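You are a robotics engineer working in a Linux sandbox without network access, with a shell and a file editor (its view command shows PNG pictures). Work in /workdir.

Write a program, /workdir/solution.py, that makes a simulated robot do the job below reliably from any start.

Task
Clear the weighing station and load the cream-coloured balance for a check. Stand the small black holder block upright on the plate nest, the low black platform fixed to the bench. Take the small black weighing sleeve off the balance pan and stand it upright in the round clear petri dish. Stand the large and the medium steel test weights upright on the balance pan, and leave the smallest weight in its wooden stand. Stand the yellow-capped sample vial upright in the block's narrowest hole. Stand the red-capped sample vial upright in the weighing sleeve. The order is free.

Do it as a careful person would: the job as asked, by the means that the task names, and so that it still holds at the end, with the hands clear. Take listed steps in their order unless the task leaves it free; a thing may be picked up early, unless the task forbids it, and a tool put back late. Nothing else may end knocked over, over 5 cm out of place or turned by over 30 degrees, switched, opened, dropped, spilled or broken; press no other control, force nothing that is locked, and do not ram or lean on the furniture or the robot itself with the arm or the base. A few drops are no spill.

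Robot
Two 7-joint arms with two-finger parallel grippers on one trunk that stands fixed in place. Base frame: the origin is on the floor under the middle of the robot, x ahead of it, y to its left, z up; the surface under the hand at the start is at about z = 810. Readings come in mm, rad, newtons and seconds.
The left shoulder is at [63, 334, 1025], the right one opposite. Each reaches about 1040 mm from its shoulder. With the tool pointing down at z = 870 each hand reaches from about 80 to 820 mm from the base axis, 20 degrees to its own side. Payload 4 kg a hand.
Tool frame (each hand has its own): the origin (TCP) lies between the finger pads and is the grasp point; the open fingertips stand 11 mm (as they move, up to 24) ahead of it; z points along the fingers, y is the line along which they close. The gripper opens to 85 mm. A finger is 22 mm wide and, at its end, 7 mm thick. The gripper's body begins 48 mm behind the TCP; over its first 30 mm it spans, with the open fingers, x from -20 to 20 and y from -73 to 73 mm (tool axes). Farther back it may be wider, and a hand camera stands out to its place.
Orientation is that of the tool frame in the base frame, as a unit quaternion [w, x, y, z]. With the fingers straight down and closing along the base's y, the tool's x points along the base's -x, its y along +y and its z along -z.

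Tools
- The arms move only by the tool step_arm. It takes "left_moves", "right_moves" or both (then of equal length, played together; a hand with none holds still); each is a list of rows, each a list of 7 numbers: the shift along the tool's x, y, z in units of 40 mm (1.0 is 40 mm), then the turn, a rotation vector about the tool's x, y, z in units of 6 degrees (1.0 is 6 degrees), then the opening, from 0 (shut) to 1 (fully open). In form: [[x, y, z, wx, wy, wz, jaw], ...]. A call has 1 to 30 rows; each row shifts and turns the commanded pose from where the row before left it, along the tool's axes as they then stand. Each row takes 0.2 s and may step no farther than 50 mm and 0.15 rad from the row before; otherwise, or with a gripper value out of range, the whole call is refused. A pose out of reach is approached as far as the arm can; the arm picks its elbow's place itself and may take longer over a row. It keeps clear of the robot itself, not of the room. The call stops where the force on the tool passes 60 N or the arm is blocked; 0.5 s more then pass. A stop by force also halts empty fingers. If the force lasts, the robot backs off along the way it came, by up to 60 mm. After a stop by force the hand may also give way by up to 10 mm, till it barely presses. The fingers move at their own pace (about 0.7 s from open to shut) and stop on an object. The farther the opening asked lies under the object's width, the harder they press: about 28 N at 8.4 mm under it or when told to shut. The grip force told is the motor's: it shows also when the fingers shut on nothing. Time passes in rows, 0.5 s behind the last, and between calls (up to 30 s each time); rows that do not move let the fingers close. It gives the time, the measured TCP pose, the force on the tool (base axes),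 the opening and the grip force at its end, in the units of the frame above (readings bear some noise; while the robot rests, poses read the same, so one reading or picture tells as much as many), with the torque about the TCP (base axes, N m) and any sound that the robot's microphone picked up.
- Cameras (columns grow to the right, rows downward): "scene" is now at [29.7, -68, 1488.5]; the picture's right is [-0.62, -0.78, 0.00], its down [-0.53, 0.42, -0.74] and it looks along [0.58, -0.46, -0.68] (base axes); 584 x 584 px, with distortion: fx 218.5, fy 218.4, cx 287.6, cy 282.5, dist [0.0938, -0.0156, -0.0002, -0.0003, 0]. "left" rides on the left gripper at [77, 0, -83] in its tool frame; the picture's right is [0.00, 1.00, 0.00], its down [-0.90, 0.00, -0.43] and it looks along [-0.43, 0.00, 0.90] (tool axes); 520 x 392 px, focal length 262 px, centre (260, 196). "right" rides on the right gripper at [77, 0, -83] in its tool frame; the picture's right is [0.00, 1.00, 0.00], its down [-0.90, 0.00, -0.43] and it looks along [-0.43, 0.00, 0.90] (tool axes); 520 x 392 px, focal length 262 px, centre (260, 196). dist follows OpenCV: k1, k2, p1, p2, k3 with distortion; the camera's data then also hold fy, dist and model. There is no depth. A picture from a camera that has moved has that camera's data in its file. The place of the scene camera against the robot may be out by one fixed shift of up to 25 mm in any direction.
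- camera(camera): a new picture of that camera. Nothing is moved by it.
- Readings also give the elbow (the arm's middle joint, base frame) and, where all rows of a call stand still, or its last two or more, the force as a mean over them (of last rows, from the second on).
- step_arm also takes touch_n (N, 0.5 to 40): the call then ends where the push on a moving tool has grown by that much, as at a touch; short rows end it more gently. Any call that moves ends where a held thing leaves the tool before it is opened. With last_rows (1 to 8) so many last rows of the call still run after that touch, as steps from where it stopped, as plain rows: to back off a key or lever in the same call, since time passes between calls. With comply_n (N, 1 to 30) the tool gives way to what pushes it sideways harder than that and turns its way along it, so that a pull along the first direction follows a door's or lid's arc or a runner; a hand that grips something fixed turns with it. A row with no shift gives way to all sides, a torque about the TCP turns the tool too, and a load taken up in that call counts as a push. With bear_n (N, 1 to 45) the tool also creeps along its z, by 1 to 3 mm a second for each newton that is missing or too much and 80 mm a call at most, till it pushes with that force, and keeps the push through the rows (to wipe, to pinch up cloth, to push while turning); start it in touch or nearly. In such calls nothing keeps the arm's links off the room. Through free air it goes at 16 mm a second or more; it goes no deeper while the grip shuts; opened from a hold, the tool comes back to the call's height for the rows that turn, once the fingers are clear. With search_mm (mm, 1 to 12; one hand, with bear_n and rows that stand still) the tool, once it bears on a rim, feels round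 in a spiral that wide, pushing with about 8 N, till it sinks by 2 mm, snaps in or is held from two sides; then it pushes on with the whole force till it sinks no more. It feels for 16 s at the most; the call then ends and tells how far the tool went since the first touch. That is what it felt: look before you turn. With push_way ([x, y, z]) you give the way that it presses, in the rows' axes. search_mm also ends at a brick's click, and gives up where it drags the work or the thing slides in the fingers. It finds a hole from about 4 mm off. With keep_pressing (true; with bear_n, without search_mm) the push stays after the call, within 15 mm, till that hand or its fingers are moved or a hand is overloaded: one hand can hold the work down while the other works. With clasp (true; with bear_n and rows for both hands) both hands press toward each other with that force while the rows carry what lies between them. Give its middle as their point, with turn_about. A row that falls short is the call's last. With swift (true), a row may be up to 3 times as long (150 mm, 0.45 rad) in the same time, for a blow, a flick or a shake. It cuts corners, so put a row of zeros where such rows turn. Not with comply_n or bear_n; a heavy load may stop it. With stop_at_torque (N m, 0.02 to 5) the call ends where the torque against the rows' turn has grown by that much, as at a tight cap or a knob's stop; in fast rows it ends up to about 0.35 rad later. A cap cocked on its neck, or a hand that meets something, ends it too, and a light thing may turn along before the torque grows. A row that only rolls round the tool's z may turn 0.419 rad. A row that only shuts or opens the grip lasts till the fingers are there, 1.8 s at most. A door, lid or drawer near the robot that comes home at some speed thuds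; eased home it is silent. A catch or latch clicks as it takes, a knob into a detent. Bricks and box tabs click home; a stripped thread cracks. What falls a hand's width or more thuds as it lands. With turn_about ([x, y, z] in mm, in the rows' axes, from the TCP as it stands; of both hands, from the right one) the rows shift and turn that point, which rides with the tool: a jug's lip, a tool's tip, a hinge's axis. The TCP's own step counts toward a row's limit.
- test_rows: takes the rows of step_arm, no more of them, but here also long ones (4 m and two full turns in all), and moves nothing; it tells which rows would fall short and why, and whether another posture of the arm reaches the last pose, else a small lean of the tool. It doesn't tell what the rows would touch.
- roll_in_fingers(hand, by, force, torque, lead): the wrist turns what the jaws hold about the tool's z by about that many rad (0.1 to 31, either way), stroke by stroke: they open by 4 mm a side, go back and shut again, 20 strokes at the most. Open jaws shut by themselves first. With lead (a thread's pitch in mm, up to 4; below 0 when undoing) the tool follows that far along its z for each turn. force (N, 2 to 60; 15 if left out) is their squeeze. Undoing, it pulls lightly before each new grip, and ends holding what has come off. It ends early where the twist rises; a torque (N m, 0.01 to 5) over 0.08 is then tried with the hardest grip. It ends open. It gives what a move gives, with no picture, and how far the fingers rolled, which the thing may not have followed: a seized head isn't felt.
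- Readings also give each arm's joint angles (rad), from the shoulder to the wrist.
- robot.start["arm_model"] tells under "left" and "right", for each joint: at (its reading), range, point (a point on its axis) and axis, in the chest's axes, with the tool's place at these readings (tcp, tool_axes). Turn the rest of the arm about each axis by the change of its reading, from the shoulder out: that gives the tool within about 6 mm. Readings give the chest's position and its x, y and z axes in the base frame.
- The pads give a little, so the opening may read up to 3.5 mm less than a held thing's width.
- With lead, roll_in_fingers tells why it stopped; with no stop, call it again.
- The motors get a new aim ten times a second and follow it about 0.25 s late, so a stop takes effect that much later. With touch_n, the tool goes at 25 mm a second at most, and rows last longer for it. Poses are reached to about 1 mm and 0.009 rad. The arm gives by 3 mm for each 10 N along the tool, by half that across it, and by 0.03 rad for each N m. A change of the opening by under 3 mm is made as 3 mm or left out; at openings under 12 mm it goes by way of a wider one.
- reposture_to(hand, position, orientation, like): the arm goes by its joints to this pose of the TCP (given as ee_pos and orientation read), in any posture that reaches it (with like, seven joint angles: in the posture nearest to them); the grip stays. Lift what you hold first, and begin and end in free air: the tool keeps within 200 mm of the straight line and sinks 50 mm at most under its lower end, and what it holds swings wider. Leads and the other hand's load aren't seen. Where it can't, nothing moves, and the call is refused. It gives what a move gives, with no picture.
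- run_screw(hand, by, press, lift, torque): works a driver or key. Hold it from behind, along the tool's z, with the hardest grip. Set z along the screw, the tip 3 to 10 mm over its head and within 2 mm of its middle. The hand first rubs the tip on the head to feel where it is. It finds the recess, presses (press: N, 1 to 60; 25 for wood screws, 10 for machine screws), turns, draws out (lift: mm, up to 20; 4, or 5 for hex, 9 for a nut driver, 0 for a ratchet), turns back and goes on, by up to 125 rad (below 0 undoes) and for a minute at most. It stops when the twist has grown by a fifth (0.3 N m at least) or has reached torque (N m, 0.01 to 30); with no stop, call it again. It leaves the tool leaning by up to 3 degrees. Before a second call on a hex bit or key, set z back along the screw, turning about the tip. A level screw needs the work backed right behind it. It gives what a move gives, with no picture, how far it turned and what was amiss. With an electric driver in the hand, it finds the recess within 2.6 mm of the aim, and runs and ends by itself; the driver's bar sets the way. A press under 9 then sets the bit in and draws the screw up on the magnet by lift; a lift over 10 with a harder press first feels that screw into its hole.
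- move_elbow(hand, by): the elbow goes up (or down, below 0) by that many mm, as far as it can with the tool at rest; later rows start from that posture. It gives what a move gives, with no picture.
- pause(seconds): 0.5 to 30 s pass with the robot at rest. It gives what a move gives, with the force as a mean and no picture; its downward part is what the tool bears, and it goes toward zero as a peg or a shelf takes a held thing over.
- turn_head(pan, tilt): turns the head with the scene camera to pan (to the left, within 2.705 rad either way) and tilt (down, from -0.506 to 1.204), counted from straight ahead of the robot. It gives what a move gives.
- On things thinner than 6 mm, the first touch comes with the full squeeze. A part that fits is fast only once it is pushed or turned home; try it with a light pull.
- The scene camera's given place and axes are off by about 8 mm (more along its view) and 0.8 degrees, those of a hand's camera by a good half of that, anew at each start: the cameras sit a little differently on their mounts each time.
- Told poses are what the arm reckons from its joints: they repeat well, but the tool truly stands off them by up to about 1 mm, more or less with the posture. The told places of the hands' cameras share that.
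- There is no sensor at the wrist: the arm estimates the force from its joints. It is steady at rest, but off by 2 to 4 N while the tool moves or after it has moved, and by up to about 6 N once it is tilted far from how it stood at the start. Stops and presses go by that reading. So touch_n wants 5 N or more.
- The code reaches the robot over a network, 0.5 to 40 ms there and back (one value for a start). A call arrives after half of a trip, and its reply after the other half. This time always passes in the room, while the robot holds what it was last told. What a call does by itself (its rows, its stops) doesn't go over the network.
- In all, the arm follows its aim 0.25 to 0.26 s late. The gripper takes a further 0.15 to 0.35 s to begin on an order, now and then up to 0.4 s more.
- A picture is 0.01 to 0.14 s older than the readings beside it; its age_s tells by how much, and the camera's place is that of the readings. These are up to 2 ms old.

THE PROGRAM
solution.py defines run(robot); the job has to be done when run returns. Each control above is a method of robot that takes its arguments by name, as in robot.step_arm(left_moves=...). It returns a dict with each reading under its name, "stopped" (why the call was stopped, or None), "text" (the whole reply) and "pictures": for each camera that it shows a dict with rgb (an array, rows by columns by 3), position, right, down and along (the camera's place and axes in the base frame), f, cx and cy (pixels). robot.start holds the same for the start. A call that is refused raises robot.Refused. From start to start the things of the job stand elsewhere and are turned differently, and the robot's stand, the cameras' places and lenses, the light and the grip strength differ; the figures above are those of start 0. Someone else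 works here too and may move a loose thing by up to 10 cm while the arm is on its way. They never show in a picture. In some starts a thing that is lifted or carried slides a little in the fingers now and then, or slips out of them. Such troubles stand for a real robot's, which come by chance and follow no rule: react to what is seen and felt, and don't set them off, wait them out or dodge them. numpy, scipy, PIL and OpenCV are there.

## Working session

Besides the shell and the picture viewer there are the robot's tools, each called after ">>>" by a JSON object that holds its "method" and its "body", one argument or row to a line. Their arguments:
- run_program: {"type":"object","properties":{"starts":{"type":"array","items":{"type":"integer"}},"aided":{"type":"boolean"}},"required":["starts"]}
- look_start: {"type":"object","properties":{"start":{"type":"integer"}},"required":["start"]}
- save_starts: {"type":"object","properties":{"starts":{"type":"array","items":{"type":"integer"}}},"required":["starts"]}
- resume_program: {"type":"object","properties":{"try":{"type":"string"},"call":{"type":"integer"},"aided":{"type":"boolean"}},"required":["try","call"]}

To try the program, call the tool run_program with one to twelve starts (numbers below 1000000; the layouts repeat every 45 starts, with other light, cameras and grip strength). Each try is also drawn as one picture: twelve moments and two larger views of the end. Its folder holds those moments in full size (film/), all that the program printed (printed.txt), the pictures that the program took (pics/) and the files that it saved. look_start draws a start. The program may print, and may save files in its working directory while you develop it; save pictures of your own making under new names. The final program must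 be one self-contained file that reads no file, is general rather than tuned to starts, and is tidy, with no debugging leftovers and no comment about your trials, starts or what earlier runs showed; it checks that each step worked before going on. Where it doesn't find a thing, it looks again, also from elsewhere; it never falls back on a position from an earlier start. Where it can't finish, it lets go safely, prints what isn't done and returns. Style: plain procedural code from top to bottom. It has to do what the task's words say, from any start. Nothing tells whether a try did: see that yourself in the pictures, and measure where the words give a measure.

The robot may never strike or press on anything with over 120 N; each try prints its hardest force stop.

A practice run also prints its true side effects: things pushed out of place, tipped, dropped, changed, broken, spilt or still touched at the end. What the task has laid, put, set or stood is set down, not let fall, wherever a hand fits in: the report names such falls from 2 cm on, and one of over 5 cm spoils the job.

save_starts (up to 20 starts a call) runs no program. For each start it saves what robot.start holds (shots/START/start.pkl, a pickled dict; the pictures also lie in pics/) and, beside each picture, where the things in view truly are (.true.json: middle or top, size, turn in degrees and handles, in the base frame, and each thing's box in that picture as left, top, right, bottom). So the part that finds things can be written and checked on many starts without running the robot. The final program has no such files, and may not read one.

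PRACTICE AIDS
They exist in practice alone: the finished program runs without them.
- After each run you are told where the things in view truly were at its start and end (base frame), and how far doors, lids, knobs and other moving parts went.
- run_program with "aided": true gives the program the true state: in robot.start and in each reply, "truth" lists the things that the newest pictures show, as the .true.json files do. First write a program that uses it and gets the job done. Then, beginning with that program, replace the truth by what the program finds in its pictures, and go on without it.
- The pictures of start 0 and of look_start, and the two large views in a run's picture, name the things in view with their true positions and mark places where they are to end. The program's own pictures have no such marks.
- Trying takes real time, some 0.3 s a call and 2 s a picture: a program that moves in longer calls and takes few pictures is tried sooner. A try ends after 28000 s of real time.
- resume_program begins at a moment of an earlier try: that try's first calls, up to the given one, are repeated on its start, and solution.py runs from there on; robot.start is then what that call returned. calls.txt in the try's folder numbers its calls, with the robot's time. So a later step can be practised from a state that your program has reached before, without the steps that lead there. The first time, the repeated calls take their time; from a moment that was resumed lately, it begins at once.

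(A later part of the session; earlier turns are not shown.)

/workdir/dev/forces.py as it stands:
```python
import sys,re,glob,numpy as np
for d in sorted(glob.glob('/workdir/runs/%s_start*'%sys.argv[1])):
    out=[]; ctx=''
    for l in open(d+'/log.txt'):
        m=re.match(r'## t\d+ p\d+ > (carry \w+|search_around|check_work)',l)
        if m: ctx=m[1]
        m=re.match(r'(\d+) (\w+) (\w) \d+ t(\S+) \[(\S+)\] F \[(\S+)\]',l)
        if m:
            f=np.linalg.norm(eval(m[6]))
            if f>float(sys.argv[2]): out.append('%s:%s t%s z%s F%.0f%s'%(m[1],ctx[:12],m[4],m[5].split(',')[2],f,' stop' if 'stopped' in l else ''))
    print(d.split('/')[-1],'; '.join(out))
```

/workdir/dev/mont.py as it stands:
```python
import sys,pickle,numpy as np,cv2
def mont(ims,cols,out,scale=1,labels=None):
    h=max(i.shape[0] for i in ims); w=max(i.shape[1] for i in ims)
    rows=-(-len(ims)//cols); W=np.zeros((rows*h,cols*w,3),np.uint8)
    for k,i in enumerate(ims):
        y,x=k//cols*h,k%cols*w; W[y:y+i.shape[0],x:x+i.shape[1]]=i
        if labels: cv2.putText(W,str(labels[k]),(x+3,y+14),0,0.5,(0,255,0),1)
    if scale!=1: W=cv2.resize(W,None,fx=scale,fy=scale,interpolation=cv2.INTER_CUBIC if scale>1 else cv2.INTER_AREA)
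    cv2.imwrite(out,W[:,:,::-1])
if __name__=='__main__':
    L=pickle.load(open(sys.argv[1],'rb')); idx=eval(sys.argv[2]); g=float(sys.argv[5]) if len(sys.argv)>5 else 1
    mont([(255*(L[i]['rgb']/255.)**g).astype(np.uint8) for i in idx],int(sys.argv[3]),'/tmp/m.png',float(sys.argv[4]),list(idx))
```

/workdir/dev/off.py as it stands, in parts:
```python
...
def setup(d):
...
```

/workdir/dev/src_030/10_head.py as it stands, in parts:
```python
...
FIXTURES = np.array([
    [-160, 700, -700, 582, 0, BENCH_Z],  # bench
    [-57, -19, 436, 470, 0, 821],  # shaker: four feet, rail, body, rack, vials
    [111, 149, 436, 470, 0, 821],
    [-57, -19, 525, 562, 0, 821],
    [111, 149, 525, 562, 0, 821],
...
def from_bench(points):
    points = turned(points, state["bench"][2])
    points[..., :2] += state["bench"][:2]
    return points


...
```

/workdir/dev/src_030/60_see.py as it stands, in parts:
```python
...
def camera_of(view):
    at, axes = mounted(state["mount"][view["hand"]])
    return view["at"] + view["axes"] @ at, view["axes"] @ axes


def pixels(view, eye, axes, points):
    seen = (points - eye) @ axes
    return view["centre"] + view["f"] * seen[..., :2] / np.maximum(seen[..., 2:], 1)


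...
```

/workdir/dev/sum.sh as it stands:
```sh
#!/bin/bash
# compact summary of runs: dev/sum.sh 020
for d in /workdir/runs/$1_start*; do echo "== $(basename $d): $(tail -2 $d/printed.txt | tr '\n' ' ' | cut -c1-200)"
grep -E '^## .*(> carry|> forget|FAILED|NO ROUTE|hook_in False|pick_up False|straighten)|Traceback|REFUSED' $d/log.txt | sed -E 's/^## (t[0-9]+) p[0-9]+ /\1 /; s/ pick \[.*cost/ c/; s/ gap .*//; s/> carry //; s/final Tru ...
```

>>> {"method": "run_program", "body": {
  "starts": [77,78,79,80,81,82,83,85,88,89],
  "aided": true
}}

```text
start 77: the program ran to its end; ended at 485 s after 291 calls; force stops 0; side effects: none; picture: runs/031_start77/film.png
truly, at the start (base frame, mm): vial holder block middle [494.0, -651.0, 836.0], turned 78.0 degrees; plate nest top [396.0, -716.0, 839.0], turned 0.0 degrees; weighing sleeve top [717.0, -268.0, 871.0], turned -116.0 degrees; petri dish top [736.0, -760.0, 814.0], turned 114.0 degrees; hundred gram test weight middle [296.0, -466.0, 829.0], turned -142.0 degrees; weighing pan top [692.0, -253.0, 868.0], turned 0.0 degrees; fifty gram test weight middle [354.0, -513.0, 825.0], turned -40.0 degrees; sample vial middle [627.0, -894.0, 833.0], turned 77.0 degrees; holder block narrow hole top [478.0, -660.0, 835.0], turned 78.0 degrees; sample vial middle [438.0, -382.0, 833.0], turned -112.0 degrees; glass vial middle [387.0, -599.0, 962.0], turned 30.0 degrees; vial cap middle [464.0, -193.0, 946.0], turned -89.0 degrees; vial cap middle [444.0, -193.0, 946.0], turned -58.0 degrees; vial cap middle [484.0, -193.0, 946.0], turned -114.0 degrees; vial cap middle [424.0, -193.0, 946.0], turned -53.0 degrees; vial cap middle [404.0, -193.0, 946.0], turned 165.0 degrees
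truly, at the end (base frame, mm): vial holder block middle [399.0, -714.0, 865.0], turned 142.0 degrees; plate nest top [396.0, -716.0, 839.0], turned 0.0 degrees; weighing sleeve top [737.0, -760.0, 817.0], turned -89.0 degrees; petri dish top [736.0, -760.0, 814.0], turned 114.0 degrees; hundred gram test weight middle [710.0, -259.0, 887.0], turned -90.0 degrees; weighing pan top [692.0, -253.0, 867.0], turned 0.0 degrees; fifty gram test weight middle [674.0, -240.0, 882.0], turned -91.0 degrees; sample vial middle [401.0, -732.0, 887.0], turned 34.0 degrees; holder block narrow hole top [400.0, -732.0, 864.0], turned 142.0 degrees; sample vial middle [737.0, -760.0, 840.0], turned -87.0 degrees; emergency stop middle [85.0, -719.0, 899.0], slid to 0.0 (shut 0.0, open 6.0); clamp valve middle [82.0, -795.0, 862.0], turned to 0.0 degrees (shut 0.0, open 90.0); air pump switch middle [22.0, -795.0, 862.0], turned to 0.0 degrees (shut 0.0, open 90.0); glass vial middle [387.0, -599.0, 962.0], turned 30.0 degrees; sample vial middle [190.0, -915.0, 836.0], turned -12.0 degrees; sample vial middle [230.0, -915.0, 836.0], turned 19.0 degrees
truly, parts that move: rear clamp jaw slides from -1 (shut) to 3 (open) mm: -1.1 at the start, -1.1 to -1.1 on the way, -1.1 at the end; front clamp jaw slides from -1 (shut) to 3 (open) mm: -1.1 at the start, -1.1 to -1.1 on the way, -1.1 at the end; emergency stop slides from 0 (shut) to 6 (open) mm: 0 at the start, 0 to 0 on the way, 0 at the end; clamp valve turns from 0 (shut) to 90 (open) degrees: 0 at the start, 0 to 0 on the way, 0 at the end; air pump switch turns from 0 (shut) to 90 (open) degrees: 0 at the start, 0 to 0 on the way, 0 at the end; balance calibrate key slides from 0 (shut) to 2 (open) mm: -0 at the start, -0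 to -0 on the way, -0 at the end; balance tare key slides from 0 (shut) to 2 (open) mm: -0 at the start, -0 to -0 on the way, -0 at the end; balance power key slides from 0 (shut) to 2 (open) mm: -0 at the start, -0 to -0 on the way, -0 at the end
Everything is in its place.
sim 485 s, cpu 49 s, 48 pictures, tries 0111111

start 78: the program ran to its end; ended at 559 s after 329 calls; force stops 0; side effects: none; picture: runs/031_start78/film.png
truly, at the start (base frame, mm): vial holder block middle [737.0, -393.0, 836.0], turned 58.0 degrees; plate nest top [396.0, -716.0, 839.0], turned 0.0 degrees; weighing sleeve top [682.0, -233.0, 871.0], turned 169.0 degrees; petri dish top [671.0, -815.0, 814.0], turned -16.0 degrees; hundred gram test weight middle [357.0, -356.0, 829.0], turned -10.0 degrees; weighing pan top [692.0, -253.0, 868.0], turned 0.0 degrees; fifty gram test weight middle [256.0, -474.0, 825.0], turned -46.0 degrees; sample vial middle [524.0, -872.0, 833.0], turned 28.0 degrees; holder block narrow hole top [719.0, -396.0, 835.0], turned 58.0 degrees; sample vial middle [563.0, -349.0, 833.0], turned -90.0 degrees; glass vial middle [387.0, -599.0, 962.0], turned 30.0 degrees; rear clamp jaw middle [387.0, -577.0, 925.0], slid to -1.1 (shut -1.0, open 3.0); front clamp jaw middle [387.0, -620.0, 925.0], slid to -1.1 (shut -1.0, open 3.0); vial clamp module middle [387.0, -592.0, 875.0], turned 0.0 degrees; vial cap middle [464.0, -193.0, 946.0], turned -89.0 degrees; vial cap middle [444.0, -193.0, 946.0], turned -58.0 degrees
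truly, at the end (base frame, mm): vial holder block middle [397.0, -714.0, 865.0], turned -39.0 degrees; plate nest top [396.0, -716.0, 839.0], turned 0.0 degrees; weighing sleeve top [672.0, -813.0, 817.0], turned 138.0 degrees; petri dish top [671.0, -815.0, 814.0], turned -16.0 degrees; hundred gram test weight middle [675.0, -242.0, 887.0], turned 47.0 degrees; weighing pan top [692.0, -253.0, 867.0], turned 0.0 degrees; fifty gram test weight middle [712.0, -262.0, 882.0], turned 18.0 degrees; sample vial middle [396.0, -695.0, 887.0], turned 81.0 degrees; holder block narrow hole top [396.0, -696.0, 864.0], turned -39.0 degrees; sample vial middle [672.0, -813.0, 840.0], turned 168.0 degrees; emergency stop middle [85.0, -719.0, 899.0], slid to 0.0 (shut 0.0, open 6.0); clamp valve middle [82.0, -795.0, 862.0], turned to 0.0 degrees (shut 0.0, open 90.0); air pump switch middle [22.0, -795.0, 862.0], turned to 0.0 degrees (shut 0.0, open 90.0); glass vial middle [387.0, -599.0, 962.0], turned 30.0 degrees; sample vial middle [190.0, -915.0, 836.0], turned -12.0 degrees; sample vial middle [230.0, -915.0, 836.0], turned 19.0 degrees
truly, parts that move: rear clamp jaw slides from -1 (shut) to 3 (open) mm: -1.1 at the start, -1.1 to -1.1 on the way, -1.1 at the end; front clamp jaw slides from -1 (shut) to 3 (open) mm: -1.1 at the start, -1.1 to -1.1 on the way, -1.1 at the end; emergency stop slides from 0 (shut) to 6 (open) mm: 0 at the start, 0 to 0 on the way, 0 at the end; clamp valve turns from 0 (shut) to 90 (open) degrees: 0 at the start, 0 to 0 on the way, 0 at the end; air pump switch turns from 0 (shut) to 90 (open) degrees: 0 at the start, 0 to 0 on the way, 0 at the end; balance calibrate key slides from 0 (shut) to 2 (open) mm: -0 at the start, -0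 to -0 on the way, -0 at the end; balance tare key slides from 0 (shut) to 2 (open) mm: -0 at the start, -0 to -0 on the way, -0 at the end; balance power key slides from 0 (shut) to 2 (open) mm: -0 at the start, -0 to -0 on the way, -0 at the end
Everything is in its place.
sim 559 s, cpu 51 s, 54 pictures, tries 0111111

start 79: the program ran to its end; ended at 534 s after 304 calls; force stops 0; side effects: none; picture: runs/031_start79/film.png
truly, at the start (base frame, mm): vial holder block middle [705.0, 1.0, 836.0], turned 177.0 degrees; plate nest top [786.0, -296.0, 839.0], turned 45.0 degrees; weighing sleeve top [663.0, 220.0, 871.0], turned 37.0 degrees; petri dish top [906.0, -57.0, 814.0], turned 121.0 degrees; hundred gram test weight middle [579.0, -32.0, 829.0], turned 146.0 degrees; weighing pan top [668.0, 240.0, 868.0], turned 45.0 degrees; fifty gram test weight middle [504.0, -91.0, 825.0], turned 134.0 degrees; sample vial middle [960.0, -155.0, 833.0], turned 159.0 degrees; holder block narrow hole top [717.0, -14.0, 835.0], turned 177.0 degrees; sample vial middle [699.0, 78.0, 833.0], turned -41.0 degrees; vial cap middle [465.0, 121.0, 946.0], turned -44.0 degrees; vial cap middle [451.0, 107.0, 946.0], turned -13.0 degrees; vial cap middle [478.0, 135.0, 946.0], turned -69.0 degrees; vial cap middle [436.0, 92.0, 946.0], turned -8.0 degrees; vial cap middle [493.0, 121.0, 946.0], turned -91.0 degrees; vial cap middle [422.0, 78.0, 946.0], turned -150.0 degrees
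truly, at the end (base frame, mm): vial holder block middle [789.0, -297.0, 865.0], turned -179.0 degrees; plate nest top [786.0, -296.0, 839.0], turned 45.0 degrees; weighing sleeve top [905.0, -56.0, 817.0], turned 55.0 degrees; petri dish top [907.0, -57.0, 814.0], turned 121.0 degrees; hundred gram test weight middle [686.0, 246.0, 887.0], turned 164.0 degrees; weighing pan top [668.0, 240.0, 867.0], turned 45.0 degrees; fifty gram test weight middle [648.0, 234.0, 882.0], turned 169.0 degrees; sample vial middle [802.0, -310.0, 887.0], turned -170.0 degrees; holder block narrow hole top [801.0, -310.0, 864.0], turned -179.0 degrees; sample vial middle [905.0, -56.0, 840.0], turned -89.0 degrees; barrier belt middle [145.0, 713.0, 929.0], its own corners [[-156.0, 1005.0, 905.0], [447.0, 421.0, 905.0], [447.0, 421.0, 955.0], [-156.0, 1005.0, 955.0]], 8% lying open; barrier belt middle [366.0, 981.0, 929.0], its own corners [[84.0, 1252.0, 905.0], [648.0, 710.0, 905.0], [648.0, 710.0, 955.0], [84.0, 1252.0, 955.0]], 8% lying open; mains switch middle [442.0, -755.0, 862.0], turned to 90.0 degrees (shut 0.0, open 90.0)
truly, parts that move: balance power key slides from 0 (shut) to 2 (open) mm: -0 at the start, -0 to -0 on the way, -0 at the end; rear clamp jaw slides from -1 (shut) to 3 (open) mm: -1.1 at the start, -1.1 to -1.1 on the way, -1.1 at the end; emergency stop slides from 0 (shut) to 6 (open) mm: 0 at the start, 0 to 0 on the way, 0 at the end; shaker run key slides from 0 (shut) to 2 (open) mm: -0 at the start, -0 to -0 on the way, -0 at the end; air pump switch turns from 0 (shut) to 90 (open) degrees: 0 at the start, 0 to 0 on the way, 0 at the end; shaker heat dial turns from -60 (shut) to 60 (open) degrees: -60 at the start, -60 to -60 on the way,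 -60 at the end; clamp valve turns from 0 (shut) to 90 (open) degrees: 0 at the start, 0 to 0 on the way, 0 at the end; mains switch turns from 0 (shut) to 90 (open) degrees: 90 at the start, 90 to 90 on the way, 90 at the end
Everything is in its place.
sim 534 s, cpu 44 s, 50 pictures, tries 0111111

start 80: the program ran to its end; ended at 638 s after 373 calls; force stops 0; side effects: none; picture: runs/031_start80/film.png
truly, at the start (base frame, mm): vial holder block middle [877.0, 144.0, 836.0], turned 15.0 degrees; plate nest top [751.0, -261.0, 839.0], turned 45.0 degrees; weighing sleeve top [641.0, 279.0, 871.0], turned -104.0 degrees; petri dish top [843.0, -13.0, 814.0], turned -142.0 degrees; hundred gram test weight middle [356.0, -48.0, 829.0], turned -28.0 degrees; weighing pan top [633.0, 275.0, 868.0], turned 45.0 degrees; fifty gram test weight middle [300.0, -16.0, 825.0], turned -133.0 degrees; sample vial middle [987.0, -140.0, 833.0], turned 88.0 degrees; holder block narrow hole top [861.0, 154.0, 835.0], turned 15.0 degrees; sample vial middle [689.0, 49.0, 833.0], turned 96.0 degrees; vial cap middle [443.0, 170.0, 946.0], turned -69.0 degrees; vial cap middle [429.0, 156.0, 946.0], turned -44.0 degrees; vial cap middle [415.0, 142.0, 946.0], turned -13.0 degrees; vial cap middle [458.0, 156.0, 946.0], turned -91.0 degrees; vial cap middle [401.0, 128.0, 946.0], turned -8.0 degrees; vial cap middle [472.0, 142.0, 946.0], turned -120.0 degrees
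truly, at the end (base frame, mm): vial holder block middle [752.0, -260.0, 865.0], turned 76.0 degrees; plate nest top [751.0, -261.0, 839.0], turned 45.0 degrees; weighing sleeve top [839.0, -13.0, 817.0], turned -124.0 degrees; petri dish top [843.0, -13.0, 814.0], turned -142.0 degrees; hundred gram test weight middle [612.0, 270.0, 887.0], turned -26.0 degrees; weighing pan top [633.0, 275.0, 867.0], turned 45.0 degrees; fifty gram test weight middle [638.0, 296.0, 882.0], turned -132.0 degrees; sample vial middle [736.0, -269.0, 887.0], turned 142.0 degrees; holder block narrow hole top [736.0, -268.0, 864.0], turned 76.0 degrees; sample vial middle [839.0, -14.0, 840.0], turned 117.0 degrees; barrier belt middle [110.0, 748.0, 929.0], its own corners [[-191.0, 1040.0, 905.0], [412.0, 457.0, 905.0], [412.0, 457.0, 955.0], [-191.0, 1040.0, 955.0]], 8% lying open; barrier belt middle [331.0, 1016.0, 929.0], its own corners [[49.0, 1288.0, 905.0], [612.0, 745.0, 905.0], [612.0, 745.0, 955.0], [49.0, 1288.0, 955.0]], 8% lying open; mains switch middle [407.0, -720.0, 862.0], turned to 90.0 degrees (shut 0.0, open 90.0); shaker speed dial middle [450.0, -675.0, 862.0], turned to -60.0 degrees (shut -60.0, open 60.0)
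truly, parts that move: rear clamp jaw slides from -1 (shut) to 3 (open) mm: -1.1 at the start, -1.1 to -1.1 on the way, -1.1 at the end; emergency stop slides from 0 (shut) to 6 (open) mm: 0 at the start, 0 to 0 on the way, 0 at the end; front clamp jaw slides from -1 (shut) to 3 (open) mm: -1.1 at the start, -1.1 to -1.1 on the way, -1.1 at the end; clamp valve turns from 0 (shut) to 90 (open) degrees: 0 at the start, 0 to 0 on the way, 0 at the end; shaker run key slides from 0 (shut) to 2 (open) mm: -0 at the start, -0 to -0 on the way, -0 at the end; shaker speed dial turns from -60 (shut) to 60 (open) degrees: -60 at the start, -60 to -60 on the way, -60 at the end; mains switch turns from 0 (shut) to 90 (open) degrees: 90 at the start, 90 to 90 on the way, 90 at the end; shaker heat dial turns from -60 (shut) to 60 (open) degrees: -60 at the start, -60 to -60 on the way, -60 at the end
Everything is in its place.
sim 638 s, cpu 49 s, 59 pictures, tries 0111311

start 81: the program ran to its end; ended at 515 s after 311 calls; force stops 0; side effects: none; picture: runs/031_start81/film.png
truly, at the start (base frame, mm): vial holder block middle [615.0, -475.0, 836.0], turned 63.0 degrees; plate nest top [396.0, -716.0, 839.0], turned 0.0 degrees; weighing sleeve top [669.0, -270.0, 871.0], turned 102.0 degrees; petri dish top [604.0, -729.0, 814.0], turned 22.0 degrees; hundred gram test weight middle [291.0, -216.0, 829.0], turned -14.0 degrees; weighing pan top [692.0, -253.0, 868.0], turned 0.0 degrees; fifty gram test weight middle [446.0, -318.0, 825.0], turned 73.0 degrees; sample vial middle [591.0, -950.0, 833.0], turned 48.0 degrees; holder block narrow hole top [597.0, -480.0, 835.0], turned 63.0 degrees; sample vial middle [329.0, -504.0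, 833.0], turned -98.0 degrees; vial cap middle [444.0, -193.0, 946.0], turned -58.0 degrees; vial cap middle [464.0, -193.0, 946.0], turned -89.0 degrees; vial cap middle [424.0, -193.0, 946.0], turned -53.0 degrees; vial cap middle [484.0, -193.0, 946.0], turned -114.0 degrees; vial cap middle [404.0, -193.0, 946.0], turned 165.0 degrees; vial cap middle [384.0, -193.0, 946.0], turned -30.0 degrees
truly, at the end (base frame, mm): vial holder block middle [397.0, -714.0, 865.0], turned 53.0 degrees; plate nest top [396.0, -716.0, 839.0], turned 0.0 degrees; weighing sleeve top [605.0, -731.0, 817.0], turned 60.0 degrees; petri dish top [604.0, -729.0, 814.0], turned 22.0 degrees; hundred gram test weight middle [677.0, -241.0, 887.0], turned -10.0 degrees; weighing pan top [692.0, -253.0, 867.0], turned 0.0 degrees; fifty gram test weight middle [712.0, -260.0, 882.0], turned 67.0 degrees; sample vial middle [379.0, -716.0, 887.0], turned 77.0 degrees; holder block narrow hole top [379.0, -716.0, 864.0], turned 53.0 degrees; sample vial middle [605.0, -731.0, 840.0], turned -171.0 degrees; emergency stop middle [85.0, -719.0, 899.0], slid to 0.0 (shut 0.0, open 6.0); clamp valve middle [82.0, -795.0, 862.0], turned to 0.0 degrees (shut 0.0, open 90.0); air pump switch middle [22.0, -795.0, 862.0], turned to 0.0 degrees (shut 0.0, open 90.0); sample vial middle [190.0, -915.0, 836.0], turned -12.0 degrees; glass vial middle [387.0, -599.0, 962.0], turned 30.0 degrees; sample vial middle [230.0, -915.0, 836.0], turned 19.0 degrees
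truly, parts that move: rear clamp jaw slides from -1 (shut) to 3 (open) mm: -1.1 at the start, -1.1 to -1.1 on the way, -1.1 at the end; front clamp jaw slides from -1 (shut) to 3 (open) mm: -1.1 at the start, -1.1 to -1.1 on the way, -1.1 at the end; emergency stop slides from 0 (shut) to 6 (open) mm: 0 at the start, 0 to 0 on the way, 0 at the end; clamp valve turns from 0 (shut) to 90 (open) degrees: 0 at the start, 0 to 0 on the way, 0 at the end; air pump switch turns from 0 (shut) to 90 (open) degrees: 0 at the start, 0 to 0 on the way, 0 at the end; balance calibrate key slides from 0 (shut) to 2 (open) mm: -0 at the start, -0 to -0 on the way, -0 at the end; balance tare key slides from 0 (shut) to 2 (open) mm: -0 at the start, -0 to -0 on the way, -0 at the end; balance power key slides from 0 (shut) to 2 (open) mm: -0 at the start, -0 to -0 on the way, -0 at the end
Everything is in its place.
sim 515 s, cpu 53 s, 54 pictures, tries 0211111

start 82: the program ran to its end; ended at 554 s after 325 calls; force stops 0; side effects: none; picture: runs/031_start82/film.png
truly, at the start (base frame, mm): vial holder block middle [428.0, -317.0, 836.0], turned 45.0 degrees; plate nest top [396.0, -716.0, 839.0], turned 0.0 degrees; weighing sleeve top [722.0, -272.0, 871.0], turned 88.0 degrees; petri dish top [760.0, -562.0, 814.0], turned -159.0 degrees; hundred gram test weight middle [416.0, -413.0, 829.0], turned -117.0 degrees; weighing pan top [692.0, -253.0, 868.0], turned 0.0 degrees; fifty gram test weight middle [263.0, -501.0, 825.0], turned -150.0 degrees; sample vial middle [534.0, -954.0, 833.0], turned 111.0 degrees; holder block narrow hole top [410.0, -316.0, 835.0], turned 45.0 degrees; sample vial middle [318.0, -149.0, 833.0], turned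 154.0 degrees; glass vial middle [387.0, -599.0, 962.0], turned 30.0 degrees; vial cap middle [444.0, -193.0, 946.0], turned -58.0 degrees; vial cap middle [464.0, -193.0, 946.0], turned -89.0 degrees; vial cap middle [424.0, -193.0, 946.0], turned -53.0 degrees; vial cap middle [484.0, -193.0, 946.0], turned -114.0 degrees; vial cap middle [404.0, -193.0, 946.0], turned 165.0 degrees
truly, at the end (base frame, mm): vial holder block middle [399.0, -717.0, 865.0], turned -39.0 degrees; plate nest top [396.0, -716.0, 839.0], turned 0.0 degrees; weighing sleeve top [759.0, -560.0, 817.0], turned 60.0 degrees; petri dish top [760.0, -562.0, 814.0], turned -159.0 degrees; hundred gram test weight middle [709.0, -241.0, 887.0], turned -74.0 degrees; weighing pan top [692.0, -253.0, 867.0], turned 0.0 degrees; fifty gram test weight middle [672.0, -242.0, 882.0], turned -53.0 degrees; sample vial middle [398.0, -699.0, 887.0], turned 155.0 degrees; holder block narrow hole top [397.0, -699.0, 864.0], turned -39.0 degrees; sample vial middle [759.0, -560.0, 840.0], turned 171.0 degrees; emergency stop middle [85.0, -719.0, 899.0], slid to 0.0 (shut 0.0, open 6.0); clamp valve middle [82.0, -795.0, 862.0], turned to 0.0 degrees (shut 0.0, open 90.0); glass vial middle [387.0, -599.0, 962.0], turned 30.0 degrees; air pump switch middle [22.0, -795.0, 862.0], turned to 0.0 degrees (shut 0.0, open 90.0); sample vial middle [190.0, -915.0, 836.0], turned -12.0 degrees; sample vial middle [230.0, -915.0, 836.0], turned 19.0 degrees
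truly, parts that move: rear clamp jaw slides from -1 (shut) to 3 (open) mm: -1.1 at the start, -1.1 to -1.1 on the way, -1.1 at the end; front clamp jaw slides from -1 (shut) to 3 (open) mm: -1.1 at the start, -1.1 to -1.1 on the way, -1.1 at the end; emergency stop slides from 0 (shut) to 6 (open) mm: 0 at the start, 0 to 0 on the way, 0 at the end; clamp valve turns from 0 (shut) to 90 (open) degrees: 0 at the start, 0 to 0 on the way, 0 at the end; air pump switch turns from 0 (shut) to 90 (open) degrees: 0 at the start, 0 to 0 on the way, 0 at the end; balance calibrate key slides from 0 (shut) to 2 (open) mm: -0 at the start, -0 to -0 on the way, -0 at the end; balance tare key slides from 0 (shut) to 2 (open) mm: -0 at the start, -0 to -0 on the way, -0 at the end; balance power key slides from 0 (shut) to 2 (open) mm: -0 at the start, -0 to -0 on the way, -0 at the end
Everything is in its place.
sim 554 s, cpu 47 s, 50 pictures, tries 0111111

start 83: the program ran to its end; ended at 519 s after 309 calls; force stops 0; side effects: none; picture: runs/031_start83/film.png
truly, at the start (base frame, mm): vial holder block middle [611.0, 763.0, 836.0], turned -135.0 degrees; plate nest top [765.0, 397.0, 839.0], turned 90.0 degrees; weighing sleeve top [323.0, 714.0, 871.0], turned -35.0 degrees; petri dish top [865.0, 513.0, 814.0], turned 118.0 degrees; hundred gram test weight middle [307.0, 251.0, 829.0], turned 142.0 degrees; fifty gram test weight middle [550.0, 293.0, 825.0], turned -168.0 degrees; sample vial middle [861.0, 612.0, 833.0], turned -103.0 degrees; holder block narrow hole top [629.0, 762.0, 835.0], turned -135.0 degrees; sample vial middle [381.0, 426.0, 833.0], turned 0.0 degrees; vial cap middle [303.0, 484.0, 946.0], turned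 -161.0 degrees; shaker lead middle [362.0, 527.0, 854.0]; vial cap middle [303.0, 464.0, 946.0], turned -76.0 degrees; vial cap middle [283.0, 484.0, 946.0], turned -75.0 degrees; shaker lead middle [355.0, 515.0, 841.0]; vial cap middle [303.0, 444.0, 946.0], turned -72.0 degrees; vial cap middle [263.0, 484.0, 946.0], turned -46.0 degrees
truly, at the end (base frame, mm): vial holder block middle [763.0, 397.0, 865.0], turned -145.0 degrees; plate nest top [765.0, 397.0, 839.0], turned 90.0 degrees; weighing sleeve top [865.0, 512.0, 817.0], turned -108.0 degrees; petri dish top [865.0, 513.0, 814.0], turned 118.0 degrees; hundred gram test weight middle [311.0, 675.0, 887.0], turned 123.0 degrees; weighing pan top [303.0, 692.0, 867.0], turned 90.0 degrees; fifty gram test weight middle [291.0, 710.0, 882.0], turned 26.0 degrees; sample vial middle [781.0, 393.0, 887.0], turned -147.0 degrees; holder block narrow hole top [781.0, 393.0, 864.0], turned -145.0 degrees; sample vial middle [865.0, 512.0, 840.0], turned -94.0 degrees; balance tare key middle [300.0, 815.0, 1065.0], slid to -0.0 (shut 0.0, open 2.0); balance calibrate key middle [345.0, 815.0, 1065.0], slid to -0.0 (shut 0.0, open 2.0); balance cable middle [392.0, 870.0, 954.0]; vial cap middle [243.0, 484.0, 946.0], turned -24.0 degrees; vial cap middle [263.0, 484.0, 946.0], turned -46.0 degrees; vial cap middle [283.0, 484.0, 946.0], turned -75.0 degrees
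truly, parts that move: balance power key slides from 0 (shut) to 2 (open) mm: -0 at the start, -0 to -0 on the way, -0 at the end; balance calibrate key slides from 0 (shut) to 2 (open) mm: -0 at the start, -0 to -0 on the way, -0 at the end; balance tare key slides from 0 (shut) to 2 (open) mm: -0 at the start, -0 to -0 on the way, -0 at the end; front clamp jaw slides from -1 (shut) to 3 (open) mm: -1.1 at the start, -1.1 to -1.1 on the way, -1.1 at the end; rear clamp jaw slides from -1 (shut) to 3 (open) mm: -1.1 at the start, -1.1 to -1.1 on the way, -1.1 at the end; emergency stop slides from 0 (shut) to 6 (open) mm: 0 at the start, 0 to 0 on the way, 0 at the end; shaker run key slides from 0 (shut) to 2 (open) mm: -0 at the start, -0 to -0 on the way, -0 at the end; shaker heat dial turns from -60 (shut) to 60 (open) degrees: -60 at the start, -60 to -60 on the way, -60 at the end
Everything is in its place.
sim 519 s, cpu 47 s, 52 pictures, tries 0111111

start 85: the program ran to its end; ended at 541 s after 328 calls; force stops 0; side effects: none; picture: runs/031_start85/film.png
truly, at the start (base frame, mm): vial holder block middle [742.0, 91.0, 836.0], turned -163.0 degrees; plate nest top [786.0, -226.0, 839.0], turned 45.0 degrees; weighing sleeve top [658.0, 320.0, 871.0], turned 111.0 degrees; petri dish top [921.0, 112.0, 814.0], turned -83.0 degrees; hundred gram test weight middle [489.0, -137.0, 829.0], turned 79.0 degrees; weighing pan top [668.0, 310.0, 868.0], turned 45.0 degrees; fifty gram test weight middle [363.0, 58.0, 825.0], turned -163.0 degrees; sample vial middle [698.0, -252.0, 833.0], turned -141.0 degrees; holder block narrow hole top [758.0, 82.0, 835.0], turned -163.0 degrees; sample vial middle [579.0, -149.0,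 833.0], turned -92.0 degrees; vial cap middle [451.0, 177.0, 946.0], turned -13.0 degrees; vial cap middle [436.0, 163.0, 946.0], turned -8.0 degrees; vial cap middle [465.0, 192.0, 946.0], turned -44.0 degrees; vial cap middle [422.0, 149.0, 946.0], turned -150.0 degrees; vial cap middle [478.0, 206.0, 946.0], turned -69.0 degrees; vial cap middle [408.0, 135.0, 946.0], turned 15.0 degrees
truly, at the end (base frame, mm): vial holder block middle [788.0, -225.0, 865.0], turned -133.0 degrees; plate nest top [786.0, -226.0, 839.0], turned 45.0 degrees; weighing sleeve top [923.0, 112.0, 817.0], turned 38.0 degrees; petri dish top [921.0, 112.0, 814.0], turned -83.0 degrees; hundred gram test weight middle [687.0, 317.0, 887.0], turned 161.0 degrees; weighing pan top [668.0, 310.0, 867.0], turned 45.0 degrees; fifty gram test weight middle [647.0, 306.0, 882.0], turned -173.0 degrees; holder block narrow hole top [807.0, -225.0, 864.0], turned -133.0 degrees; sample vial middle [923.0, 112.0, 840.0], turned -17.0 degrees; barrier belt middle [145.0, 784.0, 929.0], its own corners [[-156.0, 1075.0, 905.0], [447.0, 492.0, 905.0], [447.0, 492.0, 955.0], [-156.0, 1075.0, 955.0]], 8% lying open; barrier belt middle [366.0, 1052.0, 929.0], its own corners [[84.0, 1323.0, 905.0], [648.0, 781.0, 905.0], [648.0, 781.0, 955.0], [84.0, 1323.0, 955.0]], 8% lying open; mains switch middle [442.0, -684.0, 862.0], turned to 90.0 degrees (shut 0.0, open 90.0)
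truly, parts that move: rear clamp jaw slides from -1 (shut) to 3 (open) mm: -1.1 at the start, -1.1 to -1.1 on the way, -1.1 at the end; front clamp jaw slides from -1 (shut) to 3 (open) mm: -1.1 at the start, -1.1 to -1.1 on the way, -1.1 at the end; emergency stop slides from 0 (shut) to 6 (open) mm: 0 at the start, 0 to 0 on the way, 0 at the end; clamp valve turns from 0 (shut) to 90 (open) degrees: 0 at the start, 0 to 0 on the way, 0 at the end; shaker run key slides from 0 (shut) to 2 (open) mm: -0 at the start, -0 to -0 on the way, -0 at the end; air pump switch turns from 0 (shut) to 90 (open) degrees: 0 at the start, 0 to 0 on the way, 0 at the end; mains switch turns from 0 (shut) to 90 (open) degrees: 90 at the start, 90 to 90 on the way, 90 at the end; shaker speed dial turns from -60 (shut) to 60 (open) degrees: -60 at the start, -60 to -60 on the way, -60 at the end
Everything is in its place.
sim 541 s, cpu 45 s, 52 pictures, tries 0111111

start 88: the program ran to its end; ended at 532 s after 310 calls; force stops 0; side effects: none; picture: runs/031_start88/film.png
truly, at the start (base frame, mm): vial holder block middle [777.0, -467.0, 836.0], turned -99.0 degrees; plate nest top [396.0, -716.0, 839.0], turned 0.0 degrees; weighing sleeve top [672.0, -274.0, 871.0], turned 94.0 degrees; petri dish top [621.0, -646.0, 814.0], turned -162.0 degrees; hundred gram test weight middle [234.0, -584.0, 829.0], turned -22.0 degrees; weighing pan top [692.0, -253.0, 868.0], turned 0.0 degrees; fifty gram test weight middle [283.0, -337.0, 825.0], turned -81.0 degrees; sample vial middle [628.0, -826.0, 833.0], turned -24.0 degrees; holder block narrow hole top [792.0, -457.0, 835.0], turned -99.0 degrees; sample vial middle [456.0, -144.0, 833.0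], turned 67.0 degrees; glass vial middle [387.0, -599.0, 962.0], turned 30.0 degrees; rear clamp jaw middle [387.0, -577.0, 925.0], slid to -1.1 (shut -1.0, open 3.0); vial cap middle [464.0, -193.0, 946.0], turned -89.0 degrees; vial cap middle [444.0, -193.0, 946.0], turned -58.0 degrees; vial cap middle [484.0, -193.0, 946.0], turned -114.0 degrees; vial cap middle [424.0, -193.0, 946.0], turned -53.0 degrees
truly, at the end (base frame, mm): vial holder block middle [397.0, -717.0, 865.0], turned -131.0 degrees; plate nest top [396.0, -716.0, 839.0], turned 0.0 degrees; weighing sleeve top [621.0, -647.0, 817.0], turned 60.0 degrees; petri dish top [621.0, -646.0, 814.0], turned -162.0 degrees; hundred gram test weight middle [673.0, -261.0, 887.0], turned 170.0 degrees; weighing pan top [692.0, -253.0, 867.0], turned 0.0 degrees; fifty gram test weight middle [710.0, -243.0, 882.0], turned -22.0 degrees; sample vial middle [415.0, -716.0, 887.0], turned 10.0 degrees; holder block narrow hole top [415.0, -717.0, 864.0], turned -131.0 degrees; sample vial middle [621.0, -648.0, 840.0], turned 114.0 degrees; emergency stop middle [85.0, -719.0, 899.0], slid to 0.0 (shut 0.0, open 6.0); clamp valve middle [82.0, -795.0, 862.0], turned to 0.0 degrees (shut 0.0, open 90.0); glass vial middle [387.0, -599.0, 962.0], turned 30.0 degrees; air pump switch middle [22.0, -795.0, 862.0], turned to 0.0 degrees (shut 0.0, open 90.0); sample vial middle [190.0, -915.0, 836.0], turned -12.0 degrees; sample vial middle [230.0, -915.0, 836.0], turned 19.0 degrees
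truly, parts that move: rear clamp jaw slides from -1 (shut) to 3 (open) mm: -1.1 at the start, -1.1 to -1.1 on the way, -1.1 at the end; front clamp jaw slides from -1 (shut) to 3 (open) mm: -1.1 at the start, -1.1 to -1.1 on the way, -1.1 at the end; emergency stop slides from 0 (shut) to 6 (open) mm: 0 at the start, 0 to 0 on the way, 0 at the end; clamp valve turns from 0 (shut) to 90 (open) degrees: 0 at the start, 0 to 0 on the way, 0 at the end; air pump switch turns from 0 (shut) to 90 (open) degrees: 0 at the start, 0 to 0 on the way, 0 at the end; balance power key slides from 0 (shut) to 2 (open) mm: -0 at the start, -0 to -0 on the way, -0 at the end; balance calibrate key slides from 0 (shut) to 2 (open) mm: -0 at the start, -0 to -0 on the way, -0 at the end; balance tare key slides from 0 (shut) to 2 (open) mm: -0 at the start, -0 to -0 on the way, -0 at the end
Everything is in its place.
sim 532 s, cpu 49 s, 50 pictures, tries 0111111

start 89: the program ran to its end; ended at 587 s after 345 calls; force stops 0; side effects: none; picture: runs/031_start89/film.png
truly, at the start (base frame, mm): vial holder block middle [534.0, 105.0, 836.0], turned 38.0 degrees; plate nest top [786.0, -226.0, 839.0], turned 45.0 degrees; weighing sleeve top [671.0, 296.0, 871.0], turned -176.0 degrees; petri dish top [964.0, 161.0, 814.0], turned -139.0 degrees; hundred gram test weight middle [657.0, -202.0, 829.0], turned -160.0 degrees; weighing pan top [668.0, 310.0, 868.0], turned 45.0 degrees; fifty gram test weight middle [592.0, -124.0, 825.0], turned 94.0 degrees; sample vial middle [820.0, -324.0, 833.0], turned 117.0 degrees; holder block narrow hole top [516.0, 108.0, 835.0], turned 38.0 degrees; sample vial middle [455.0, -84.0, 833.0], turned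 -52.0 degrees; vial cap middle [451.0, 177.0, 946.0], turned -13.0 degrees; vial cap middle [436.0, 163.0, 946.0], turned -8.0 degrees; vial cap middle [465.0, 192.0, 946.0], turned -44.0 degrees; vial cap middle [422.0, 149.0, 946.0], turned -150.0 degrees; vial cap middle [478.0, 206.0, 946.0], turned -69.0 degrees; vial cap middle [408.0, 135.0, 946.0], turned 15.0 degrees
truly, at the end (base frame, mm): vial holder block middle [787.0, -223.0, 865.0], turned -42.0 degrees; plate nest top [786.0, -226.0, 839.0], turned 45.0 degrees; weighing sleeve top [961.0, 160.0, 817.0], turned 135.0 degrees; petri dish top [964.0, 161.0, 814.0], turned -139.0 degrees; hundred gram test weight middle [648.0, 307.0, 887.0], turned -75.0 degrees; weighing pan top [668.0, 310.0, 867.0], turned 45.0 degrees; fifty gram test weight middle [686.0, 319.0, 882.0], turned 107.0 degrees; barrier belt middle [145.0, 784.0, 929.0], its own corners [[-156.0, 1075.0, 905.0], [447.0, 492.0, 905.0], [447.0, 492.0, 955.0], [-156.0, 1075.0, 955.0]], 8% lying open; barrier belt middle [366.0, 1052.0, 929.0], its own corners [[84.0, 1323.0, 905.0], [648.0, 781.0, 905.0], [648.0, 781.0, 955.0], [84.0, 1323.0, 955.0]], 8% lying open; mains switch middle [442.0, -684.0, 862.0], turned to 90.0 degrees (shut 0.0, open 90.0)
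truly, parts that move: rear clamp jaw slides from -1 (shut) to 3 (open) mm: -1.1 at the start, -1.1 to -1.1 on the way, -1.1 at the end; front clamp jaw slides from -1 (shut) to 3 (open) mm: -1.1 at the start, -1.1 to -1.1 on the way, -1.1 at the end; emergency stop slides from 0 (shut) to 6 (open) mm: 0 at the start, 0 to 0 on the way, 0 at the end; clamp valve turns from 0 (shut) to 90 (open) degrees: 0 at the start, 0 to 0 on the way, 0 at the end; shaker run key slides from 0 (shut) to 2 (open) mm: -0 at the start, -0 to -0 on the way, -0 at the end; air pump switch turns from 0 (shut) to 90 (open) degrees: 0 at the start, 0 to 0 on the way, 0 at the end; shaker heat dial turns from -60 (shut) to 60 (open) degrees: -60 at the start, -60 to -60 on the way, -60 at the end; mains switch turns from 0 (shut) to 90 (open) degrees: 90 at the start, 90 to 90 on the way, 90 at the end
Everything is in its place.
sim 588 s, cpu 48 s, 54 pictures, tries 0111211
```

```bash
cd /workdir && dev/sum.sh 031; python3 dev/forces.py 031 9; for s in 85 89; do grep "measure" runs/031_start$s/log.txt | tail -7 | cut -c1-150; done; cat > /tmp/a.py <<'E'
exec(open('/workdir/dev/off.py').read())
V=setup('/workdir/runs/030_start58')
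ims=[]
for i in (41,42,43,44):
    v=V[i]; eye,axes=camera_of(v); im=cv2.resize((255*(v['rgb']/255.)**.55).astype(np.uint8),None,fx=1.6,fy=1.6)
    for x0,x1,y0,y1,b,t in FIXTURES[[1,3,5,6]]:
        c=np.array([[x0,y0,t],[x1,y0,t],[x1,y1,t],[x0,y1,t]]); uv=pixels(v,eye,axes,from_bench(c))*1.6+.3
        cv2.polylines(im,[np.round(uv).astype(np.int32)],True,(0,255,0),1)
    ims.append(im)
mont(ims,2,'/tmp/m.png',1,['41','42','43','44'])
E
python3 /tmp/a.py; grep "> carry medium" runs/030_start58/log.txt
```

```text
== 031_start77: Everything is in its place. sim 485 s, cpu 49 s, 48 pictures, tries 0111111 
t142 block right c 0.16 ;t183 sleeve right c 0.17 ;t230 large weight left c 0.33 ;t288 yellow vial right c 0.56 ;t348 red vial right c 0.66 ;t403 medium weight right c 1.28 ;
== 031_start78: Everything is in its place. sim 559 s, cpu 51 s, 54 pictures, tries 0111111 
t211 sleeve right c 0.06 ;t257 red vial right c 0.14 ;t312 block right c 0.21 ;t355 medium weight left c 0.55 ;t414 yellow vial right c 0.56 ;t475 large weight right c 0.84 ;
== 031_start79: Everything is in its place. sim 534 s, cpu 44 s, 50 pictures, tries 0111111 
t163 block right c 0.03 ;t203 sleeve right c 0.34 ;t251 red vial right c 0.24 ;t304 large weight left c 0.25 ;t361 medium weight left c 0.22 ;t398 yellow vial right c 1.02 ;
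== 031_start80: Everything is in its place. sim 638 s, cpu 49 s, 59 pictures, tries 0111311 
t130 sleeve right c 0.15 ;t175 red vial right c 0.07 ;t229 large weight left c 0.68 ;t268 TRAVEL FAILED left [631.4,297.1,930.0,-13.4,30.0] [349.;t287 large weight left c 9.43 ASIDE;t331 block right c 1.28 ;t399 medium weight left c 1.31 ;t455 yellow vial right c 1.39 ;t521 large weight left c 0.05 ;
== 031_start81: Everything is in its place. sim 515 s, cpu 53 s, 54 pictures, tries 0211111 
t152 sleeve right c 0.04 ;t195 block right c 0.05 ;t205 > forget block;t205 < pick_up False 59.90;t205 > forget block;t213 red vial right c 0.74 ;t272 medium weight right c 1.13 ;t316 large weight left c 1.38 ;t378 block right c 0.04 ;t431 yellow vial right c 0.64 ;
== 031_start82: Everything is in its place. sim 554 s, cpu 47 s, 50 pictures, tries 0111111 
t73 > straighten_arm left;t163 sleeve right c 0.36 ;t206 large weight left c 0.42 ;t268 block right c 0.69 ;t329 yellow vial right c 0.55 ;t384 medium weight left c 0.80 ;t441 red vial right c 0.84 ;
== 031_start83: Everything is in its place. sim 519 s, cpu 47 s, 52 pictures, tries 0111111 
t194 block left c 0.04 ;t233 sleeve left c 0.51 ;t279 yellow vial left c 0.54 ;t332 medium weight left c 1.03 ;t379 large weight left c 1.05 ;t425 red vial left c 1.79 ;
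== 031_start85: Everything is in its place. sim 541 s, cpu 45 s, 52 pictures, tries 0111111 
t167 block right c 0.09 ;t212 yellow vial right c 0.58 ;t263 sleeve left c 0.65 ;t325 large weight left c 0.19 ;t362 red vial left c 0.31 ;t420 medium weight left c 0.34 ;
== 031_start88: Everything is in its place. sim 532 s, cpu 49 s, 50 pictures, tries 0111111 
t187 block right c 0.03 ;t224 sleeve right c 0.04 ;t269 yellow vial right c 0.55 ;t320 medium weight left c 0.64 ;t377 large weight right c 0.64 ;t431 red vial right c 1.35 ;
== 031_start89: Everything is in its place. sim 588 s, cpu 48 s, 54 pictures, tries 0111211 
t158 block right c 0.31 ;t200 yellow vial right c 0.50 ;t255 sleeve left c 0.94 ;t316 large weight left c 0.16 ;t331 > forget large weight;t331 < pick_up False 36.40;t331 > forget large weight;t357 medium weight left c 0.28 ;t408 red vial left c 1.15 ;t468 large weight left c 0.05 ;
031_start77 
031_start78 
031_start79 
031_start80 184:carry large t301.5 z842.9 F9
031_start81 
031_start82 
031_start83 
031_start85 
031_start88 
031_start89 
## t480 p47   measure dish views 2 r 7 sure 2.49 bench [332.5,143.0,810.0] shift [-1.0,0.4] err[-1.2,-0.0] 
## t480 p47   measure red vial views 2 r 7 sure 2.51 bench [334.0,140.7,817.0] shift [0.1,0.0] err[-0.4,-0.5] 
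## t480 p47   measure filled sleeve views 2 r 7 sure 1.58 bench [333.7,140.3,814.0] shift [0.6,-0.4] err[-0.4,-1.0] 
## t508 p49   measure filled block views 2 r 7 sure 2.05 bench [0.9,-2.5,839.0] shift [-0.2,0.0] err[-0.0,-0.2] dturn 0.9 
## t508 p49   measure yellow vial views 2 r 7 sure 2.29 bench [14.6,-15.8,864.0] shift [0.2,-0.1] err[0.1,0.0] 
## t535 p51   measure large weight views 2 r 7 sure 1.95 bench [312.1,452.1,868.0] shift [-0.5,-0.4] err[0.0,-0.6] 
## t535 p51   measure medium weight views 2 r 7 sure 1.84 bench [275.9,472.9,868.0] shift [-0.6,0.0] err[-0.3,-0.5] 
## t541 p49   measure dish views 2 r 7 sure 1.80 bench [397.0,146.8,810.0] shift [-0.5,-0.9] err[-1.7,-0.2] 
## t541 p49   measure red vial views 2 r 7 sure 2.51 bench [395.2,147.7,817.0] shift [-0.4,-0.2] err[-0.5,0.1] 
## t541 p49   measure filled sleeve views 2 r 7 sure 1.45 bench [394.4,147.8,814.0] shift [-1.0,-1.0] err[-1.2,-0.4] 
## t552 p51   measure filled block views 2 r 7 sure 2.09 bench [2.0,-0.8,839.0] shift [-0.4,-0.4] err[-0.2,0.5] dturn 1.5 
## t552 p51   measure yellow vial views 2 r 7 sure 2.98 bench [14.1,12.8,864.0] shift [0.1,0.2] err[-0.3,-0.4] 
## t580 p53   measure large weight views 2 r 7 sure 1.92 bench [276.8,472.4,868.0] shift [-0.4,-0.2] err[-0.6,-0.4] 
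## t580 p53   measure medium weight views 2 r 7 sure 2.21 bench [311.1,453.9,868.0] shift [-1.6,-1.0] err[-1.2,-1.3] 
## t404 p40 > carry medium weight right pick [307.9,-224.7,842.4,-67.9,22.0] place [670.9,-293.5,900.4,3.4,22.0] cost 1.84 final True gap 32.00
## t449 p44 > carry medium weight right pick [309.2,-224.9,842.4,101.9,-22.0] place [672.5,-316.7,900.4,-128.4,-22.0] cost 2.60 final True gap 32.00
```

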